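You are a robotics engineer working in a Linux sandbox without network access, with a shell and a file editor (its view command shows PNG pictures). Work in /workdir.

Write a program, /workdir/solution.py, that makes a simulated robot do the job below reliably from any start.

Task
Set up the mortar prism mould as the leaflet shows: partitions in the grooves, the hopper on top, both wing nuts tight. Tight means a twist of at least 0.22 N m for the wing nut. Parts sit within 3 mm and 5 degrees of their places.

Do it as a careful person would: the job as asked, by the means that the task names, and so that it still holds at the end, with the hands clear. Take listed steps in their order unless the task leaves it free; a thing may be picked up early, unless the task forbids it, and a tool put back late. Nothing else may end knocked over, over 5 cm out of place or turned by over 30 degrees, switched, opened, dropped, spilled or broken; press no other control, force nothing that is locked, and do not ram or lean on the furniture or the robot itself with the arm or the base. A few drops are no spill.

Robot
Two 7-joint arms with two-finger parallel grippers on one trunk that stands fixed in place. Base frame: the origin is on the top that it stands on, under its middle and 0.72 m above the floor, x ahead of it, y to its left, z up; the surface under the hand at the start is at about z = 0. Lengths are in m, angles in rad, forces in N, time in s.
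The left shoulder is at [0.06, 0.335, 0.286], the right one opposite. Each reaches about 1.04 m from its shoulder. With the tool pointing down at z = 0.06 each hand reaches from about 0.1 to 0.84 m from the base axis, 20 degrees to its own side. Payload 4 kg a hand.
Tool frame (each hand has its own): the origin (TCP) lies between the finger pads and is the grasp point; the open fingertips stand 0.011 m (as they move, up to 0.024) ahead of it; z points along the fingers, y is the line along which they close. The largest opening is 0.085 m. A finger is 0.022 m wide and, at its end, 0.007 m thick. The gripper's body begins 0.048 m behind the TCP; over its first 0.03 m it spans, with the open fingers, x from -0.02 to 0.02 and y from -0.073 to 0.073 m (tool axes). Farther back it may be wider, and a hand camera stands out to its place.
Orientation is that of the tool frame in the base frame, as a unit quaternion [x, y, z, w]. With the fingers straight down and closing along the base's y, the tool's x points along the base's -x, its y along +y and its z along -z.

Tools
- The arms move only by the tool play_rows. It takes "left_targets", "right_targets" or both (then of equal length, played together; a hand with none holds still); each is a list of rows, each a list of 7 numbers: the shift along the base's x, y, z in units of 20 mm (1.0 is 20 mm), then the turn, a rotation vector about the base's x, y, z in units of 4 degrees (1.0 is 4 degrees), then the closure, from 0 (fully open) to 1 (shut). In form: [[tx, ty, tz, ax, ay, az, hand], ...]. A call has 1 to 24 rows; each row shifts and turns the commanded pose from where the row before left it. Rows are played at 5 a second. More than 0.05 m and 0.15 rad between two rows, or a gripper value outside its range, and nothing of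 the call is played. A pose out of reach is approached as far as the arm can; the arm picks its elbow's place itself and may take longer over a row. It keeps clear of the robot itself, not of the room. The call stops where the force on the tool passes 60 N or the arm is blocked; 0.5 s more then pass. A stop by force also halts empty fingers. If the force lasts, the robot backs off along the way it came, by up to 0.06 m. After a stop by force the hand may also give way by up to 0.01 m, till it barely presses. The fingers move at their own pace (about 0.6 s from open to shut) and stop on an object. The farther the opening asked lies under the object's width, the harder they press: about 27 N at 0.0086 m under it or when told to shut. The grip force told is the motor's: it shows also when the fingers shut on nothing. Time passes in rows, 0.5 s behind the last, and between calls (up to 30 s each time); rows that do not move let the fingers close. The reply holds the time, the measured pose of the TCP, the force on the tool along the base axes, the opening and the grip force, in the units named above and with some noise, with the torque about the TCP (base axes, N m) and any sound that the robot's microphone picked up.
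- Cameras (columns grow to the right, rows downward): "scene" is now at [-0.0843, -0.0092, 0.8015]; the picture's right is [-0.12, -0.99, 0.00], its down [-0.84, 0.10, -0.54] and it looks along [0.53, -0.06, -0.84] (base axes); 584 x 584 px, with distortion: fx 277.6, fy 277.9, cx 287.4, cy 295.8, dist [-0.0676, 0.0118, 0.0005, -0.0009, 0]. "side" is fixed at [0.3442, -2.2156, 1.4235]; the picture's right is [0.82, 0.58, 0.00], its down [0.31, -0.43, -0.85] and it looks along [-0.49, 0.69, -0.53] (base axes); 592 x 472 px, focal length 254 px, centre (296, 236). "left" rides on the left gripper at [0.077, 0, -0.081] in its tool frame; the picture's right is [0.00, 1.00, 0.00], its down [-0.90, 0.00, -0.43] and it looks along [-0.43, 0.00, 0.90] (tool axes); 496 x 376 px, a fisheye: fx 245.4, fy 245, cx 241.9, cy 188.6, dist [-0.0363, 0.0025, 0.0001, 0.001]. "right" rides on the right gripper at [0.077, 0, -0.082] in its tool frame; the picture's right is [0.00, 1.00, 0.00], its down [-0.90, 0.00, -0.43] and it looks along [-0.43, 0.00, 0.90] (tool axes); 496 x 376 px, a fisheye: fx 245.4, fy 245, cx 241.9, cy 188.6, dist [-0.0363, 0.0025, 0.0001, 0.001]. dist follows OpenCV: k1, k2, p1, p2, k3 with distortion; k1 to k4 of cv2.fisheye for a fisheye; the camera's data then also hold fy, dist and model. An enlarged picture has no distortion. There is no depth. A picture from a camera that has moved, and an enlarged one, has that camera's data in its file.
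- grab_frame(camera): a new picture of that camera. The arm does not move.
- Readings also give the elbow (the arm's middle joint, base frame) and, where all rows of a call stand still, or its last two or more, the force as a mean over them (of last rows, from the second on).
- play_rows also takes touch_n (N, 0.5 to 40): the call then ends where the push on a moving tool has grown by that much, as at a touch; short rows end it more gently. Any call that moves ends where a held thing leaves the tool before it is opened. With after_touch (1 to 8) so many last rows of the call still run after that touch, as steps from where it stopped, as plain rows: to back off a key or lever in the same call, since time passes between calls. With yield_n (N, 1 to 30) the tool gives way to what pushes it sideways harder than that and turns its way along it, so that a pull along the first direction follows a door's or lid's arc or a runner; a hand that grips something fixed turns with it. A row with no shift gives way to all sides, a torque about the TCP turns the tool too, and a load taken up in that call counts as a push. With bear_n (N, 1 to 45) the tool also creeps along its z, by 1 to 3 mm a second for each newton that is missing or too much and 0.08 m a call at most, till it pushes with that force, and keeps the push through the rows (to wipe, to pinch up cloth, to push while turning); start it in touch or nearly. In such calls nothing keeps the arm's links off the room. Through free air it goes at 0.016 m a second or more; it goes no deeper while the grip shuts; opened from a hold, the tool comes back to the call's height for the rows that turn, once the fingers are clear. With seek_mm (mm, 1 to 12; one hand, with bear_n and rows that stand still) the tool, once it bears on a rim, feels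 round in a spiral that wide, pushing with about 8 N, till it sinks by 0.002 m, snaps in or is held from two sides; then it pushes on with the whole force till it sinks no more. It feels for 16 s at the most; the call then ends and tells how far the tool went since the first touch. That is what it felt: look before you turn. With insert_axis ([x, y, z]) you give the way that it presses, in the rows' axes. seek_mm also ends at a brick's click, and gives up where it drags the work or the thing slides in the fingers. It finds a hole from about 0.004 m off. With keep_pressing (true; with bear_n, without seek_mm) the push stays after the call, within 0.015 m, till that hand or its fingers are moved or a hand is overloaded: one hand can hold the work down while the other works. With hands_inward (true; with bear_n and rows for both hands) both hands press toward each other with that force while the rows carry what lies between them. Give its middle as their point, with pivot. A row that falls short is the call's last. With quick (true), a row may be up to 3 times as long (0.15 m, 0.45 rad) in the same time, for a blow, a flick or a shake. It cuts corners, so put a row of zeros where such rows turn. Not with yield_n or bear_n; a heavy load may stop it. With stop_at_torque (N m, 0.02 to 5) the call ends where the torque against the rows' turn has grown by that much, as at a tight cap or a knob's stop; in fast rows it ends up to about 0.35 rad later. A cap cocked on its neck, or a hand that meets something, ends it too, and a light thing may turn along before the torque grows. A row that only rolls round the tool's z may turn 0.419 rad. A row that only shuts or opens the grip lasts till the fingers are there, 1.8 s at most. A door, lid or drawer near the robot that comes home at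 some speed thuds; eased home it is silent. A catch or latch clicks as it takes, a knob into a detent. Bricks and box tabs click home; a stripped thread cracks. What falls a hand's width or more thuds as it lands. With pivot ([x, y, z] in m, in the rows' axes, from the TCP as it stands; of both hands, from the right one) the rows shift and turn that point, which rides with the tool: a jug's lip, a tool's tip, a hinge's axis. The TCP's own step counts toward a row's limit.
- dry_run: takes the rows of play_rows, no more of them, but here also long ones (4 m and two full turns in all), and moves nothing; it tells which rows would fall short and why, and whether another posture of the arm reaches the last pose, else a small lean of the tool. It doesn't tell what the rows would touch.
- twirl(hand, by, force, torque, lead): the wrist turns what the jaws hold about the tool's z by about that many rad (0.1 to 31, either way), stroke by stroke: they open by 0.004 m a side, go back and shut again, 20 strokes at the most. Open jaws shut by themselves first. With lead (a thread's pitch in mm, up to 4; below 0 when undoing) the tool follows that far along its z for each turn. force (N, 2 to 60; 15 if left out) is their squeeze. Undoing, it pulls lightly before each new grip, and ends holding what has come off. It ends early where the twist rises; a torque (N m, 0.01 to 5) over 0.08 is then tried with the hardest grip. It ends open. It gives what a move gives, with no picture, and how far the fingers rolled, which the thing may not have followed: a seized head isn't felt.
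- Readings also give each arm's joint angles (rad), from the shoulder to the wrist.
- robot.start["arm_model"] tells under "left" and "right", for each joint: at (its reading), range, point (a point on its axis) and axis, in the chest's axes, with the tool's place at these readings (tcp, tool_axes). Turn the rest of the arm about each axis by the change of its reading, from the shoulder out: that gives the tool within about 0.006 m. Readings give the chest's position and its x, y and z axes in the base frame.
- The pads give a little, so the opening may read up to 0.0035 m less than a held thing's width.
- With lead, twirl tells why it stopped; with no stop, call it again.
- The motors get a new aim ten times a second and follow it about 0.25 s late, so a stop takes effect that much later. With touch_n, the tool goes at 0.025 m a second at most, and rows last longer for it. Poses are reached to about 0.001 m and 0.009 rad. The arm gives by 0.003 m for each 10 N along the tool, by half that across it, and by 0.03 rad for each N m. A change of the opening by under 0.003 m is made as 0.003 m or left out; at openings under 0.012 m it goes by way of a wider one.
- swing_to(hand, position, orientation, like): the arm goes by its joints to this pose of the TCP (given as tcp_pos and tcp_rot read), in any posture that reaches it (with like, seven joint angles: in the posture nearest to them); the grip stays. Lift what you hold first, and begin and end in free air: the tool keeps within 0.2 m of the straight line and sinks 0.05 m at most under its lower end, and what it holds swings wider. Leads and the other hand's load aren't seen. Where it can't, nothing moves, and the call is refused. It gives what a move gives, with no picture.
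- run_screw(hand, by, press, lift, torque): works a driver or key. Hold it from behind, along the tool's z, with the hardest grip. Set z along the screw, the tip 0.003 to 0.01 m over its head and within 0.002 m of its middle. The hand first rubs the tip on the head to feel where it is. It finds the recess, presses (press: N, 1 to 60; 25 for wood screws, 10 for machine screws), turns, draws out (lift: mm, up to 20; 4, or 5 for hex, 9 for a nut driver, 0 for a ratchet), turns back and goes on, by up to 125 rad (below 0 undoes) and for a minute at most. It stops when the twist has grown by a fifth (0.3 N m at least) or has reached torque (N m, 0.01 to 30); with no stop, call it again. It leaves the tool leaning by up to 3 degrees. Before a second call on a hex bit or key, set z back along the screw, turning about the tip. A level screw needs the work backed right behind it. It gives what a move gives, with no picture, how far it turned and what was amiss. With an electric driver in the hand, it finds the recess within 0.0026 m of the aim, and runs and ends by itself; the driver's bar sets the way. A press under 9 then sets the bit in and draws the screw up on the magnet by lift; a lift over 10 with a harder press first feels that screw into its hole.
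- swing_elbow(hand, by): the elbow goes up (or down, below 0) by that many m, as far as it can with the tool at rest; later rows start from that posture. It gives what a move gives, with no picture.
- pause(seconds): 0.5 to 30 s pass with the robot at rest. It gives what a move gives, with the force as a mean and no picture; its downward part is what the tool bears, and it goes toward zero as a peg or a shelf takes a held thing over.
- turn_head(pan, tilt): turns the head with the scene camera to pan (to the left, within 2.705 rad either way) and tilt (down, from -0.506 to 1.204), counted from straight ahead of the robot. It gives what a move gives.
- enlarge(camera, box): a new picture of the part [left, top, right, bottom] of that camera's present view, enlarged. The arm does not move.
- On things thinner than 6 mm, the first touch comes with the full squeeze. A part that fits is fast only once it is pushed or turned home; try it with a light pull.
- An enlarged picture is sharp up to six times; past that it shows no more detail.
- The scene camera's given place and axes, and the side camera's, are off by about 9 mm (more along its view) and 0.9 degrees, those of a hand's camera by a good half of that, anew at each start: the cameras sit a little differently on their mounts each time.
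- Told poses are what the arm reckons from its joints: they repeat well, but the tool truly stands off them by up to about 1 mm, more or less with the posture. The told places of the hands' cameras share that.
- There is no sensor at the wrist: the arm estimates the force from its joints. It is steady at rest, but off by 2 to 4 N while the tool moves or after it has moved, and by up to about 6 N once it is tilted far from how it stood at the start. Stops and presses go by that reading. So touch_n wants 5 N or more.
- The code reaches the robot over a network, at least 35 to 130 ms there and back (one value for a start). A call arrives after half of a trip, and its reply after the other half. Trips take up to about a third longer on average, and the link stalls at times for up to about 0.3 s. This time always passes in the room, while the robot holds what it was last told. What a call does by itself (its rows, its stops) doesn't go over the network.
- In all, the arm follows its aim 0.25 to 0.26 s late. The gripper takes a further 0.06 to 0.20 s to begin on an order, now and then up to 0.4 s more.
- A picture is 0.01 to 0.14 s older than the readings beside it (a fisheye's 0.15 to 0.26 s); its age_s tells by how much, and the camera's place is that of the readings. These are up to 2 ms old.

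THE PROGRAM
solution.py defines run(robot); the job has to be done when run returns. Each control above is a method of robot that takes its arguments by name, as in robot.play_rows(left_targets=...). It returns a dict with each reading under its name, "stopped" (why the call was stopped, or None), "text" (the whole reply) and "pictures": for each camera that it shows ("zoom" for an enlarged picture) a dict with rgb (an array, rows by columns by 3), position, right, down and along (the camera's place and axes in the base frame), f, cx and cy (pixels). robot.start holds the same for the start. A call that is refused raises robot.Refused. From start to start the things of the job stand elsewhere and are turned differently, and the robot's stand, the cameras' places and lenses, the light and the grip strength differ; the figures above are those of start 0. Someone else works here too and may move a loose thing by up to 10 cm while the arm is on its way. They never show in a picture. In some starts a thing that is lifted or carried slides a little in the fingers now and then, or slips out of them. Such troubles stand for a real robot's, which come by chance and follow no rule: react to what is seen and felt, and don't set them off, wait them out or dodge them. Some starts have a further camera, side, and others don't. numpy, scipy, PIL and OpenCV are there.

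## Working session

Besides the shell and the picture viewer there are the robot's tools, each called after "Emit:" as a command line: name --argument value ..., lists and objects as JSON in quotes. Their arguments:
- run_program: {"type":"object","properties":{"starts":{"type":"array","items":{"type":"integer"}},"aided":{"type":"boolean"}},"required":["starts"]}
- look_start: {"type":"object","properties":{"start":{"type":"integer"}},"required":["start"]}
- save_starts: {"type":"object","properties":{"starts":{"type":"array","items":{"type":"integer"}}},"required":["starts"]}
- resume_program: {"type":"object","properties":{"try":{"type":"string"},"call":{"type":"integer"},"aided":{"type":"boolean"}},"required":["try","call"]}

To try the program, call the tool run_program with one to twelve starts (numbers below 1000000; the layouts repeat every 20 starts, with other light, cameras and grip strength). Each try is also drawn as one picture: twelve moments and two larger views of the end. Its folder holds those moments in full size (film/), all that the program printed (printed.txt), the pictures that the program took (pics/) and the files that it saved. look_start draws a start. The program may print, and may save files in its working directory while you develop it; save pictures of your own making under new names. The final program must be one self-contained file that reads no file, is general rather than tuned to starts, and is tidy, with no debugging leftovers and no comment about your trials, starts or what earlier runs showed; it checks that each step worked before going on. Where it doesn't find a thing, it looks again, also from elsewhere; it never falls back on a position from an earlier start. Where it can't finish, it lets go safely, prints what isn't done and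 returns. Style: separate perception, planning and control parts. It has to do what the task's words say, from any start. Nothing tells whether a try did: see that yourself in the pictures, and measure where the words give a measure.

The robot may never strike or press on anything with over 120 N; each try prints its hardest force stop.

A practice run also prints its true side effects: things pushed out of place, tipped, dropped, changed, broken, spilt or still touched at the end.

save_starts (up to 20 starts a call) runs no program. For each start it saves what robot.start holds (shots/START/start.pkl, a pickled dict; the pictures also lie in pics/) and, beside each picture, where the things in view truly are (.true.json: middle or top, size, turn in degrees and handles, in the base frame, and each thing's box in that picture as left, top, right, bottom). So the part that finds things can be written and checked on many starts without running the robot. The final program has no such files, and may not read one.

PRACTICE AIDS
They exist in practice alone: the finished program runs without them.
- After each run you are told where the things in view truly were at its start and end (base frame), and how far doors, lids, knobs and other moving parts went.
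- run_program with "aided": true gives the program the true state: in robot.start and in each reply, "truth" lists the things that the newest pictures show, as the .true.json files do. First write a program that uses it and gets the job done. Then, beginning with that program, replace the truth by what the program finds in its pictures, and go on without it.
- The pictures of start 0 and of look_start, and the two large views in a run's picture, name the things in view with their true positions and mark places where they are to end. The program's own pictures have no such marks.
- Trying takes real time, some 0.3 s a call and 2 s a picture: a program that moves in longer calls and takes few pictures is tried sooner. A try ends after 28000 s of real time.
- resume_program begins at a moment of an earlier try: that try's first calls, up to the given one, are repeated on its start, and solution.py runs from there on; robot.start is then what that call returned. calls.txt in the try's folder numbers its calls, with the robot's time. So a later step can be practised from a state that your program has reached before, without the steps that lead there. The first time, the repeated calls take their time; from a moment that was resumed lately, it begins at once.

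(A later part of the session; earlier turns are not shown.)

```bash
cd /workdir/dev; cat src/s_plan.py src/t_control.py
```

```text
# ======================================================================
# Planning: picking and placing
# ======================================================================

APPROACH = 0.065
AMPLE_GAP, LEAST_GAP = 5 * MM, 1.5 * MM
CLUTTER_HEIGHT = 0.035
STROKE = np.pi
MOST_LEAN, OFFER_TILT, HANDS_APART = 58 * DEG, 45 * DEG, 8 * MM
TIPPING_TILT, TIPPING_OPENING = 33 * DEG, HUB_HEIGHT + 5 * MM


def backed(tool, by=APPROACH):
    return tool @ shift(0, 0, -by)


def lifted(T, by=APPROACH):
    return moved(T, by * Z)


def stroke(tool):
    """The poses through which the tool turns a nut, with some to spare."""
    return [tool @ turn(Z, share * STROKE) for share in (0.55, 1.1)]


class Stance:
    """A tool pose at which to close or open the jaws, the opening that leaves the most room, and the way out."""

    def __init__(self, tool, opening, way, cost=0.0):
        self.tool, self.opening, self.way, self.cost = tool, opening, way, cost


def find_stance(solids, part, grip, roll, way):
    """The stance for a grip on a part at that pose, reached along `way`; None if the hand has no room."""
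    tool = part @ grip.rolled(roll)
    shut = gripper_spheres(grip.width)
    if tool[2, 2] > -0.6 or (carried(shut, [tool])[0, :, 2] - shut.radii).min() < 1.2 * MM:
        return None
    least = body_gap(solids, shut, [tool]).min()
    if least < LEAST_GAP:
        return None
    poses = [way(tool, by) for by in (0, 0.012, 0.03, APPROACH)]
    width, options = grip.width * np.cos(roll) + grip.bite * abs(np.sin(roll)), []
    for play in (0.008, 0.005, 0.0035, 0.0025):
        opening = round(width + 2 * play, 3)
        gap = body_gap(solids, gripper_spheres(opening), poses).min()
        options.append((min(gap, least, 0.8 * play, AMPLE_GAP), opening))
        if gap > 0.8 * play:
            break
    gap, opening = max(options)
    return Stance(tool, opening, way, 3 * abs(roll) + 4 * (1 - gap / AMPLE_GAP)) if gap >= LEAST_GAP else None


class Transfer:
    """One arm takes a thing in a grip, and sets it into a slot or lays it down as `result`."""

    def __init__(self, arm, thing, grip, pick, place, cost):
        self.arm, self.thing, self.grip, self.pick, self.place, self.cost = arm, thing, grip, pick, place, cost
        self.slot, self.result = None, None


def cheapest(plans):
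    return min((plan for plan in plans if plan), key=lambda plan: plan.cost, default=None)


class Planner:
    """Plans the next move of a part, for any of the given arms."""

    def __init__(self, scene, arms):
        self.scene, self.arms = scene, arms

    def able(self, arm, thing, poses):
        """Whether the arm can lead its tool through the poses while the other arm is parked."""
        solids = BENCH + self.scene.obstacles(thing)
        router = Router(arm.kinematics, solids, arm.other.parked_body, gripper_spheres(0.03))
        return len(router.postures(poses[0], poses[1:])) > 0

    def near(self, place, without):
        solids = self.scene.obstacles(without)
        return solids.only(solids.gaps(place[None])[:, 0] < 0.3)

    @staticmethod
    def picks(solids, thing, grip):
        for S in symmetries(thing.kind, flips=True):
            lean = tilt_of(thing.pose @ S @ grip.tool @ DOWN) if grip.across else tilt_of(thing.pose @ S)
            if thing.kind in THICKNESS and lean > MOST_LEAN:
                continue
            for roll in grip.rolls[:None if thing.rest.name == "upright" else 7]:
                stance = find_stance(solids, thing.pose @ S, grip, roll, backed)
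                if stance:
                    yield stance
                    if stance.cost < 3 * abs(roll) + 0.5:
                        break

    def strain(self, arm, pick, place, turning=False):
        """The cost of reaching far, of turning the wrist far or near to its limit, and of doing again what went wrong."""
        shoulder = arm.kinematics.shoulder
        rolls = [wrap(yaw_of(T) - np.arctan2(*(T[:2, 3] - shoulder[:2])[::-1])) for T in (pick, place)]
        reach = sum(np.linalg.norm(T[:2, 3] - shoulder[:2]) for T in (pick, place))
        at_hand = distance(backed(pick), arm.pose) < 0.03 and angle_between(pick, arm.pose) < 0.2
        wrist = 0.15 * abs(rolls[0] - rolls[1]) + 0.1 * sum(np.abs(rolls)) + turning * abs(wrap(rolls[1] - STROKE / 2))
        failed = sum((plan.arm is arm) + 2 * (angle_between(plan.pick.tool, pick) < 0.15)
                     for plan in self.scene.failures if distance(plan.pick.tool, pick) < 0.03)
        return 2 * reach + wrist + failed - 0.5 * at_hand

    def placing(self, solids, goal, grip):
        """The stance for setting a part down at the goal, or None.

        A nut that is held by its hub's ends is stood on its rim, so near upright that it rights itself when let go.
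        """
        out = -grip.tool[:3, 2]
        if abs(out[2]) > 0.1:
            return find_stance(solids, goal, grip, 0, lifted)
        rim = pose(-HUB_RADIUS * out)
        tool = goal @ rim @ turn(np.cross(out, Z), TIPPING_TILT) @ inverse(rim) @ grip.tool
        hand, poses = gripper_spheres(TIPPING_OPENING), [tool, backed(tool, 0.02), backed(tool), lifted(tool, 0.02)]
        centres = apply(tool, hand.centres)
        low = centres[centres[:, 2] - hand.radii < CLUTTER_HEIGHT]
        if body_gap(solids, hand, poses).min() < AMPLE_GAP or self.scene.bare_round(low) < 0.015:
            return None
        return Stance(tool, TIPPING_OPENING, backed)

    def transfer(self, thing, grips, goals, depth=0.0, turning=False):
        """The cheapest way to bring a thing to one of the goals and to turn it there, or None."""
        at_pick, at_place = self.near(thing.place, thing), self.near(goals[0][:3, 3], thing)

        @functools.cache
        def can_pick(arm, pick):
            return self.able(arm, thing, [backed(pick.tool), pick.tool, lifted(pick.tool)])

        @functools.cache
        def can_place(arm, place):
            then = stroke(place.tool) if turning else [place.way(place.tool)]
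            return self.able(arm, thing, [lifted(place.tool, APPROACH + depth), place.tool, *then])

        best = None
        for grip in sorted(grips, key=lambda grip: grip.cost):
            if best and best.cost < grip.cost + 1.2:
                break
            places = [place for place in (self.placing(at_place, goal, grip) for goal in goals) if place]
            plans = [Transfer(arm, thing, grip, pick, place,
                              grip.cost + pick.cost + place.cost + self.strain(arm, pick.tool, place.tool, turning))
                     for pick in (self.picks(at_pick, thing, grip) if places else ())
                     for place in places for arm in self.arms]
            plans = sorted((plan for plan in plans if not best or plan.cost < best.cost), key=lambda plan: plan.cost)
            best = next((p for p in plans if can_pick(p.arm, p.pick) and can_place(p.arm, p.place)), best)
        return best

    def into_slot(self, thing):
        """The transfer of a thing into a vacant slot, or None."""
        kind, plans = thing.kind, []
        if thing.rest.name != "upright" and kind not in (HOPPER, SLEEVE):
            return None
        for slot in self.scene.vacant(kind)[:1 if kind is PARTITION else 2]:
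            turns = [turn(Z, yaw) for yaw in np.arange(8) * np.pi / 4] if kind is NUT else symmetries(kind)
            goals = [self.scene.seat(slot) @ S for S in turns]
            plans.append(self.transfer(thing, grips_for(kind), goals, slot.depth, kind is NUT))
            if plans[-1]:
                plans[-1].slot = slot
        return cheapest(plans)

    @staticmethod
    def carrying(thing):
        """The grips in which a thing can be carried to a resting place."""
        return hub_end_grips() if thing.kind is NUT and thing.rest.name != "upright" else grips_for(thing.kind)

    def graspable(self, thing, worst=np.inf):
        solids = self.near(thing.place, thing)
        return any(pick.cost + grip.cost < worst and self.able(arm, thing, [backed(pick.tool), pick.tool])
                   for grip in self.carrying(thing) for pick in self.picks(solids, thing, grip) for arm in self.arms)

    def resting_places(self, thing, flat=False):
        """The thing as it could stand, or lie flat, on the bare bench or base plate; handy places first."""
        scene, solids, rest = self.scene, self.scene.obstacles(thing), thing.kind.rests[flat]
        seats = np.array([scene.seat(slot)[:3, 3] for slot in scene.vacant(thing.kind)[:1] if thing.kind is not PARTITION]
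                         or [scene.base.place])
        spots, room = scene.spots[scene.elbow_room > 0.045], scene.elbow_room[scene.elbow_room > 0.045]
        way = np.linalg.norm(spots - seats[0], axis=1) + 0.5 * np.linalg.norm(spots - thing.place, axis=1)
        spots = spots[np.argsort(way + 3 * np.maximum(0.2 - spots[:, 0], 0) - 4 * np.minimum(room, 0.08))]
        tried = []
        for spot in [scene.base.place] * (thing.kind is END_PLATE) + list(spots):
            if not within_reach(spot) or any(np.linalg.norm(spot - other) < 0.04 for other in tried):
                continue
            tried.append(spot)
            ground = ground_at(scene.base, spot)
            standing_out = solids.only(solids.corners()[..., 2].max(axis=1) > ground + MM)
            for yaw in yaw_of(thing.frame) + np.array([0, 1, -1, 2, -2, 3, -3, 4]) * np.pi / 4:
                there = Thing(thing.kind, rest, flat_pose(*spot[:2], ground + rest.lowest, yaw), 1.0, ground)
                if standing_out.gaps(there.points).min() > 0.025 and (ground or scene.bare_round(there.points) > 0.025):
                    yield there
            if len(tried) > 60:
                return

    def staging(self, thing, helpers):
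        """A transfer to a resting place from which the helpers can set the thing into its slot, or None."""
        turns = symmetries(thing.kind) if thing.kind is SLEEVE else [np.eye(4)]
        for there in self.resting_places(thing) if self.graspable(thing) else ():
            plan = self.transfer(thing, self.carrying(thing), [there.pose @ S for S in turns])
            if plan and Planner(self.scene.supposing(thing, there).when_due(thing.kind), helpers).into_slot(there):
                plan.result = there
                return plan
        return None

    def putting_away(self, arm, thing, grip):
        """A transfer that lays a thing, which the arm holds already, in a resting place; or None."""
        flat = grip.across and thing.kind in THICKNESS
        for there in self.resting_places(thing, flat):
            if flat and (there.pose @ grip.tool)[2, 2] > 0:
                there = askew(thing.kind, there.pose @ HALF_TURN)
            place = self.placing(self.near(there.place, thing), there.pose, grip)
            if place and self.able(arm, thing, [lifted(place.tool), place.tool, place.way(place.tool)]):
                plan = Transfer(arm, thing, grip, None, place, place.cost)
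                plan.result = there
                return plan
        return None

    def tightening(self, slot):
        """The transfer that takes a nut on its stud and only turns it, or None."""
        scene = copy.copy(self.scene)
        scene.steps = [[other for other in step if other is not slot] for step in scene.steps]
        solids = Planner(scene, self.arms).near(slot.thing.place, None)
        grip = grips_for(NUT)[0]
        nut = standing(NUT, flat_pose(*self.scene.seat(slot)[:2, 3], SLEEVE_TOP + MM, yaw_of(slot.thing.pose)))
        plans = [Transfer(arm, nut, grip, pick, pick, self.strain(arm, pick.tool, pick.tool, True))
                 for pick in self.picks(solids, nut, grip) for arm in self.arms]
        for plan in plans:
            plan.slot = slot
        return cheapest(p for p in plans if self.able(p.arm, None, [backed(p.pick.tool), p.pick.tool, *stroke(p.pick.tool)]))

    def by_the_edges(self, thing):
        """The first half of a handover: the transfer that takes a fallen plate by its edges; or None."""
        solids, best = self.near(thing.place, thing), None
        for grip in sorted(edge_grips(thing.kind), key=lambda grip: grip.cost):
            if best and best.cost < grip.cost + 3:
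                break
            plans = [Transfer(arm, thing, grip, pick, None, grip.cost + pick.cost / 2 + self.strain(arm, pick.tool, pick.tool))
                     for pick in self.picks(solids, thing, grip) for arm in self.arms]
            best = cheapest([best] + [p for p in plans if (not best or p.cost < best.cost)
                                      and self.able(p.arm, thing, [backed(p.pick.tool), p.pick.tool, lifted(p.pick.tool)])])
        return best

    def taking_over(self, giver, tool, links):
        """The other arm's transfer for the plate that the giver holds out, with its tool and links there; or None."""
        taker, kind, solids = giver.other, giver.held.kind, BENCH + self.scene.obstacles()
        part, opening = tool @ giver.held.in_tool, round(THICKNESS[kind] + 0.018, 3)
        hand = gripper_spheres(opening) + gripper_spheres(THICKNESS[kind])
        jaws = (gripper_spheres(PLATE_HEIGHT) + gripper_spheres(PLATE_HEIGHT + 0.012)).at(tool)
        router = Router(taker.kinematics, solids, links, gripper_spheres(opening))
        for grip in sorted(taking_grips(kind), key=lambda grip: grip.cost):
            for S in symmetries(PARTITION, flips=True):
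                T = part @ S @ grip.tool
                if (T[2, 2] < -0.4 and sphere_gap(carried(hand, [T, backed(T, 0.03)]), hand.radii, jaws.centres, jaws.radii).min()
                        > HANDS_APART and len(router.postures(backed(T), [T]))):
                    if kind is END_PLATE and S[1, 1] < 0:
                        grip = Grip(HALF_TURN @ grip.contact, grip.bite, grip.width)
                    return Transfer(taker, standing(kind, T @ inverse(grip.tool)), grip, Stance(T, opening, backed), None, grip.cost)
        return None

    def offers(self, giver):
        """Tool poses at which the giver can hold out its plate, aslant, so that the other arm can take it by its faces."""
        side, (x, y, _) = np.sign(giver.kinematics.shoulder[1]), self.scene.base.place
        router = Router(giver.kinematics, BENCH + self.scene.obstacles(), Spheres([-X], 0), giver.hand())
        for aside, height, ahead, yaw in itertools.product((0.22, -0.22, 0), (0.14, 0.19), (0.03, 0.1), (0, np.pi)):
            part = shift(x + ahead, y + aside, height) @ turn(X, -side * OFFER_TILT) @ DOWN @ turn(Z, yaw)
            roll = np.arcsin(giver.held.in_tool[2, 2]) * np.sign(giver.held.in_tool[1, 2])
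            tool = part @ turn(X, roll / 2)
            postures = router.postures(tool, [backed(tool)]) if router.hand_gap([tool])[0] > 0.03 else ()
            if len(postures):
                centres, radii, _ = link_spheres(giver.kinematics, postures[:1])
                if self.taking_over(giver, tool, Spheres(centres[0], radii)):
                    yield tool

    def next_move(self, things, helpers):
        """A move for one of the things: straight into a slot if possible, else to a resting place or to the other hand."""
        fallen = [thing for thing in things if thing.kind in THICKNESS and thing.rest.name != "upright"]
        return (cheapest(self.into_slot(thing) for thing in things)
                or next(filter(None, (self.staging(thing, helpers) for thing in things)), None)
                or cheapest(self.by_the_edges(thing) for thing in fallen))


# ======================================================================
# Control: one arm with its gripper and camera
# ======================================================================

STRETCH = 9


class Setback(Exception):
    """A step did not go as planned."""


class Lost(Setback):
    """A part is not where it was thought to be."""


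class Link:
    """The connection to the robot, with its newest readings."""

    def __init__(self, robot):
        self.robot, self.readings = robot, dict(robot.start)

    def call(self, name, **arguments):
        try:
            reply = getattr(self.robot, name)(**arguments)
        except self.robot.Refused as refusal:
            raise Setback(f"{name} was refused: {refusal}") from None
        self.readings.update(reply)
        return reply


class Held:
    """A part in the jaws: its pose in the tool frame, and the least opening that still holds it."""

    def __init__(self, kind, grip, in_tool):
        self.kind, self.grip, self.in_tool = kind, grip, in_tool
        self.least = 0.6 * THICKNESS.get(kind, grip.width) - 2 * MM


class Arm:
    def __init__(self, link, side):
        self.link, self.side = link, side
        start = link.robot.start
        chest = pose(start["chest position"], np.array(start["chest axes"]).T)
        self.kinematics = Kinematics(start["arm_model"][side], chest)
        self.mount = Mount()
        self.lens = View(start["pictures"][side], Mount())
        self.lens_in_tool = inverse(self.pose) @ self.lens.told
        self.closure = 1 - min(self.opening / FULL_OPENING, 1)
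        self.held, self.other, self.parked_body, self.base_frame = None, None, None, None

    def reading(self, name):
        return self.link.readings[f"{self.side}_{name}"]

    @property
    def pose(self):
        return pose(self.reading("tcp_pos"), Rotation.from_quat(self.reading("tcp_rot")).as_matrix())

    @property
    def joints(self):
        return np.array(self.reading("joint angles"))

    @property
    def opening(self):
        return float(np.clip(self.reading("opening"), 0, FULL_OPENING))

    @property
    def force(self):
        return np.array(self.reading("ft_force"))

    @property
    def twist(self):
        return self.reading("moment")[2]

    @property
    def part(self):
        """The pose of the held part."""
        return self.pose @ self.held.in_tool

    def tool_for(self, part):
        """The tool pose that brings the held part to that pose."""
        return part @ inverse(self.held.in_tool)

    def rows_to(self, poses):
        rows, last = [], self.pose
        for T in poses:
            rows.append([*(T[:3, 3] - last[:3, 3]) / 0.02, *rotation_between(last, T) / (4 * DEG), self.closure])
            last = T
        return [[float(v) for v in row] for row in rows]

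    def order(self, name, **arguments):
        """One call that moves this arm. Returns why it stopped early, if it did."""
        stopped = self.link.call(name, **arguments)["stopped"]
        for arm in (self, self.other):
            if arm.held and arm.opening < arm.held.least:
                name, arm.held = arm.held.kind.name, None
                raise Lost(f"the {name} slipped out of the jaws")
        return stopped

    def play(self, poses, **options):
        """Lead the tool through the poses. A held part that only shifts in the jaws does not end the move."""
        jolts = 0
        while poses:
            poses = straight(self.pose, poses[0], step=0.048, turn_step=0.145) + poses[1:]
            part, poses = poses[:24], poses[24:]
            stopped = self.order("play_rows", **{f"{self.side}_targets": self.rows_to(part)}, **options)
            if stopped and "left the tool" in stopped and jolts < 5:
                reached = np.argmin([distance(T, self.pose) + 0.1 * angle_between(T, self.pose) for T in part])
                poses, jolts = part[reached:] + poses, jolts + 1
            elif stopped:
                return stopped
        return None

    def set_opening(self, opening):
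        self.closure = float(np.clip(1 - opening / FULL_OPENING, 0, 1))
        self.rest(1)

    def rest(self, rows=2, **options):
        still = [[0.0] * 6 + [self.closure]] * rows
        return self.order("play_rows", **{f"{self.side}_targets": still}, **options)

    def move(self, goal, step=0.03, **options):
        return self.play(straight(self.pose, goal, step=step), **options)

    def roll(self, angle, step=0.27, **options):
        """Turn the tool about its own z."""
        angles = np.linspace(0, angle, int(np.ceil(abs(angle) / step)) + 1)[1:]
        return self.play([self.pose @ turn(Z, a) for a in angles], **options)

    def travel(self, poses, still_clear):
        """Play the poses stretch by stretch, as long as the rest is clear from the posture that the arm has come to."""
        for i in range(0, len(poses), STRETCH):
            if i and not still_clear(poses[i:]):
                return False
            stopped = self.play(poses[i:i + STRETCH])
            if stopped:
                raise Setback(f"the {self.side} arm was stopped: {stopped}")
        return True

    def swing(self, T, joints):
        stopped = self.order("swing_to", hand=self.side, position=T[:3, 3].tolist(), like=joints.tolist(),
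                             orientation=Rotation.from_matrix(T[:3, :3]).as_quat().tolist())
        if stopped and "left the tool" not in stopped:
            raise Setback(f"the {self.side} arm was stopped: {stopped}")
        return not stopped

    def links(self):
        """The arm from its foot to its wrist, as spheres."""
        centres, radii, _ = link_spheres(self.kinematics, self.joints[None])
        x, y, z = self.kinematics.shoulder
        return Spheres(centres[0], radii) + Spheres(lattice([x], [y], np.linspace(0.03, z, 7)), 0.05)

    def hand(self):
        """The hand and what it holds, as spheres in the tool frame."""
        load = self.held.kind.spheres.at(self.held.in_tool) if self.held else Spheres()
        return gripper_spheres(round(self.opening, 3)) + load

    def body(self):
        return self.links() + self.hand().at(self.pose)

    def view(self, picture):
        return View(picture, self.mount, gripper_solids(self.opening).at(self.pose), self.links() + self.other.body())

    def look_around(self):
        """A whole picture from the hand's camera."""
        return self.view(self.link.call("grab_frame", camera=self.side)["pictures"][self.side])

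    def look(self, points, margin=8):
        """An enlarged picture of the points from the hand's camera."""
        pixels = self.lens.project(points, self.pose @ self.lens_in_tool @ self.mount.error)
        size = np.array([self.lens.width, self.lens.height])
        pixels = np.clip(pixels, 0, size)
        low, high = pixels.min(axis=0) - margin, pixels.max(axis=0) + margin
        half = np.clip((high - low).max() / 2, 42, 170)
        middle = np.clip((low + high) / 2, half, size - half)
        frame = [int(v) for v in (*(middle - half), *(middle + half))]
        picture = self.link.call("enlarge", camera=self.side, box=frame)["pictures"]["zoom"]
        return self.view(picture)
```

```bash
cd /workdir/dev; cat src/v_survey.py src/y_job.py
```

```text
# ======================================================================
# Control: travelling and surveying
# ======================================================================

PARK_OFFSET = 0.4
VANTAGES = ((0.0, 0.28), (0.07, 0.24), (0.03, 0.2))


def downward(x, y, z, yaw):
    """The tool pointing down; at yaw 0 its camera is on the side of the base's +x."""
    return flat_pose(x, y, z, yaw) @ DOWN


class Cell:
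    """The two arms and the scene that they work in."""

    def __init__(self, robot):
        self.link, self.scene = Link(robot), Scene()
        self.left, self.right = self.arms = Arm(self.link, "left"), Arm(self.link, "right")
        self.left.other, self.right.other = self.right, self.left
        self.vantages = itertools.cycle(VANTAGES)

    def router(self, arm):
        return Router(arm.kinematics, BENCH + self.scene.obstacles(), arm.other.body(), arm.hand())

    def ease(self, arm):
        """Swing the elbow back where it has wandered to an awkward place."""
        joints = self.router(arm).easier_posture(arm.joints, arm.pose)
        if joints is not None:
            say('  ease',arm.joints.round(1))
            arm.swing(arm.pose, joints)

    def go(self, arm, goals, then=()):
        """Travel to one of the goals, from which the arm can go on through `then`."""
        router = self.router(arm)

        def still_clear(poses):
            return router.follows(arm.joints, poses) is not None

        for _ in range(5):
            route = router.best_route(arm.joints, arm.pose, goals, then)
            if not route:
                way_out = router.way_out(arm.joints, arm.pose)
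                if not way_out:
                    break
                arm.travel(way_out, still_clear)
                continue
            predicted(router, arm, route)
            if (arm.travel(route.before, still_clear) and all(arm.swing(*swing) for swing in route.swings)
                    and arm.travel(route.after, still_clear) and router.follows(arm.joints, [arm.pose], then) is not None):
                return predicted(router, arm)
            say('   replan', arm.joints)
        raise Setback(f"the {arm.side} arm finds no clear way")

    def hover(self, arm, x, y, z, yaw):
        """Bring the tool to about that place, pointing down, and let it come to rest."""
        inward = -np.sign(y - self.scene.base.place[1])
        self.go(arm, [downward(x + dx, y + inward * dy, z, yaw + turned * DEG)
                      for dy in (0, 0.04, 0.08) for dx in (0, 0.05) for turned in (0, -15, 15, -30, 30)])
        arm.rest(1)

    def park(self, arm):
        """Take the arm well aside of the base plate."""
        x, y, _ = self.scene.base.place
        aside = np.sign(arm.kinematics.shoulder[1])
        if aside * (arm.pose[1, 3] - y) < PARK_OFFSET - 0.09 or arm.pose[2, 3] < 0.23:
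            self.hover(arm, x, y + aside * PARK_OFFSET, 0.28, 0)
        self.ease(arm)
        arm.parked_body = arm.body()

    def first_look(self):
        """Find the walls and the base plate, roughly, in the pictures of the start."""
        pictures = self.link.robot.start["pictures"]
        views = [arm.view(pictures[arm.side]) for arm in self.arms]
        views.append(View(pictures["scene"], Mount(), None, self.left.body() + self.right.body()))
        self.scene.room = BenchMap(views).room().grown(0.01)
        bases = [poses[0] for view in views for poses in find_by_colour(view, BASE)]
        base = max(bases, key=lambda thing: thing.score)
        base.frame = flat_pose(*base.place, wrap(yaw_of(base.frame), np.pi))
        self.scene.base = base

    def calibrate(self, arm):
        """Fit the camera's mount, and the base plate, to three close views of the plate."""
        base, views = self.scene.base, []
        for yaw in (np.pi, np.pi / 2, 0):
            self.hover(arm, *base.place[:2], 0.19, yaw)
            views.append(arm.look(base.points, margin=20))
        found = [poses[0] for view in views for poses in find_by_colour(view, BASE) if poses[0].score > 0.85]
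        if found:
            yaw = np.mean([wrap(yaw_of(thing.frame), np.pi) for thing in found])
            base.frame = flat_pose(*np.mean([thing.place for thing in found], axis=0), yaw)
        for reach in (0.008, 0.003):
            base = base.fitted(views, reach, mount=arm.mount)
        if base.score < 0.5:
            raise Setback("the base plate does not show clearly")
        self.scene.base, arm.base_frame = base, base.frame

    def note_seated(self, arm, views):
        """Note the parts that sit in their slots already, as one may that slipped out of the jaws over it."""
        scene = self.scene
        for step in scene.steps:
            for slot in (slot for slot in step if not slot.thing):
                seat = arm.base_frame @ inverse(scene.base.frame) @ scene.seat(slot)
                guesses = [seat] if slot.kind is not NUT else [
                    lifted(seat, -share * NUT_TRAVEL) @ turn(Z, yaw * DEG) for share in (0, 0.5, 1) for yaw in range(0, 180, 20)]
                slot.thing, _ = find_seated(views, scene, arm.base_frame, slot, guesses)
            if not all(slot.thing for slot in step):
                return

    def survey(self):
        """Look over the whole bench with both hands' cameras, from other places each time, and list the loose parts."""
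        scene, views, close = self.scene, [], {arm: [] for arm in self.arms}
        ahead, height = next(self.vantages)
        for arm, steps in ((self.right, (-0.38, -0.19, 0)), (self.left, (0.4, 0.2, 0))):
            self.park(arm.other)
            for yaw, order in ((np.pi, steps), (0, steps[::-1])):
                for step in order:
                    self.hover(arm, scene.base.place[0] + ahead, scene.base.place[1] + step, height, yaw)
                    views.append(arm.look_around())
                    if step == 0 and arm.base_frame is not None:
                        close[arm].append(arm.look(scene.base.points))
                if arm.base_frame is None:
                    self.calibrate(arm)
        self.park(self.left)
        self.note_seated(self.left, close[self.left])
        bench = BenchMap(views)
        if not len(scene.spots):
            scene.room = bench.room().grown(0.005)
        scene.things = find_parts(views, scene.base, scene.fixed(), scene.wanted(), scene.mishaps)
        scene.spots, scene.elbow_room = bench.elbow_room(union(t.solids for t in scene.things if t.kind.colour))


# ======================================================================
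# The job
# ======================================================================

MOST_MOVES, MOST_SETBACKS_IN_A_ROW = 60, 5


class Job:
    """Follows the leaflet step by step, and takes up a step again where it went wrong."""

    def __init__(self, robot):
        self.fitter = Fitter(robot)
        self.scene, self.arms = self.fitter.scene, self.fitter.arms
        self.surveyed = False

    @contextlib.contextmanager
    def attempting(self, plan):
        """Note a plan that goes wrong, so that another is preferred next time."""
        try:
            yield
        except Setback:
            self.scene.failures.append(plan)
            self.scene.mishaps += [plan.thing.place, plan.arm.pose[:3, 3]]
            raise

    def move(self, things, choose):
        plan = choose(things, self.arms)
        if not plan:
            raise Lost("no part for this step can be found and taken")
        with self.attempting(plan):
            plan = self.fitter.line_up(plan, lambda thing, arms: choose([thing], arms))
            if plan:
                self.fitter.perform(plan)

    def onward(self, things, arms):
        return Planner(self.scene, arms).next_move(things, self.arms)

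    def aside(self, things, arms):
        return Planner(self.scene, arms).staging(things[0], self.arms)

    def clear_the_way(self):
        """Small parts that the finished mould would wall in are first laid where they can be taken."""
        due = self.scene.open_slots()[0].kind
        for thing in [thing for thing in self.scene.things if thing.kind in (SLEEVE, NUT) and thing.kind is not due]:
            if not Planner(self.scene.when_due(thing.kind), self.arms).graspable(thing, 2.5) and self.aside([thing], self.arms):
                self.move([thing], self.aside)

    def tighten(self):
        """Work on the higher of the nuts that are not tight."""
        slot = max(self.scene.open_slots(), key=lambda slot: slot.gap)
        plan = Planner(self.scene, self.arms).tightening(slot)
        if not plan:
            raise Lost("no way is found to turn a wing nut")
        with self.attempting(plan):
            self.fitter.screw_down(plan, next(other for other in self.scene.steps[-1] if other is not slot))

    def advance(self):
        """Make one move toward the leaflet's next step."""
        for arm in self.arms:
            self.fitter.let_go(arm)
        if not self.surveyed:
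            self.fitter.survey()
            self.surveyed = True
            return self.clear_the_way()
        if all(slot.thing for slot in self.scene.slots):
            return self.tighten()
        kind = self.scene.open_slots()[0].kind
        things = [thing for thing in self.scene.things if thing.kind is kind]
        lying = [thing for thing in things if kind is not SLEEVE and thing.rest.name != "upright"]
        self.move(lying or things, self.onward)

    def run(self):
        self.fitter.first_look()
        setbacks = 0
        for _ in range(MOST_MOVES):
            if not self.scene.open_slots() or setbacks >= MOST_SETBACKS_IN_A_ROW:
                break
            done = sum(slot.done for slot in self.scene.slots)
            try:
                self.advance()
            except Setback as setback:
                say('SETBACK', repr(setback))
                if STRICT: raise
                self.surveyed &= not isinstance(setback, Lost)
                setbacks += 1
            if sum(slot.done for slot in self.scene.slots) > done:
                setbacks = 0
        for arm in self.arms:
            self.fitter.park(arm)


def run(robot):
    Job(robot).run()
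```

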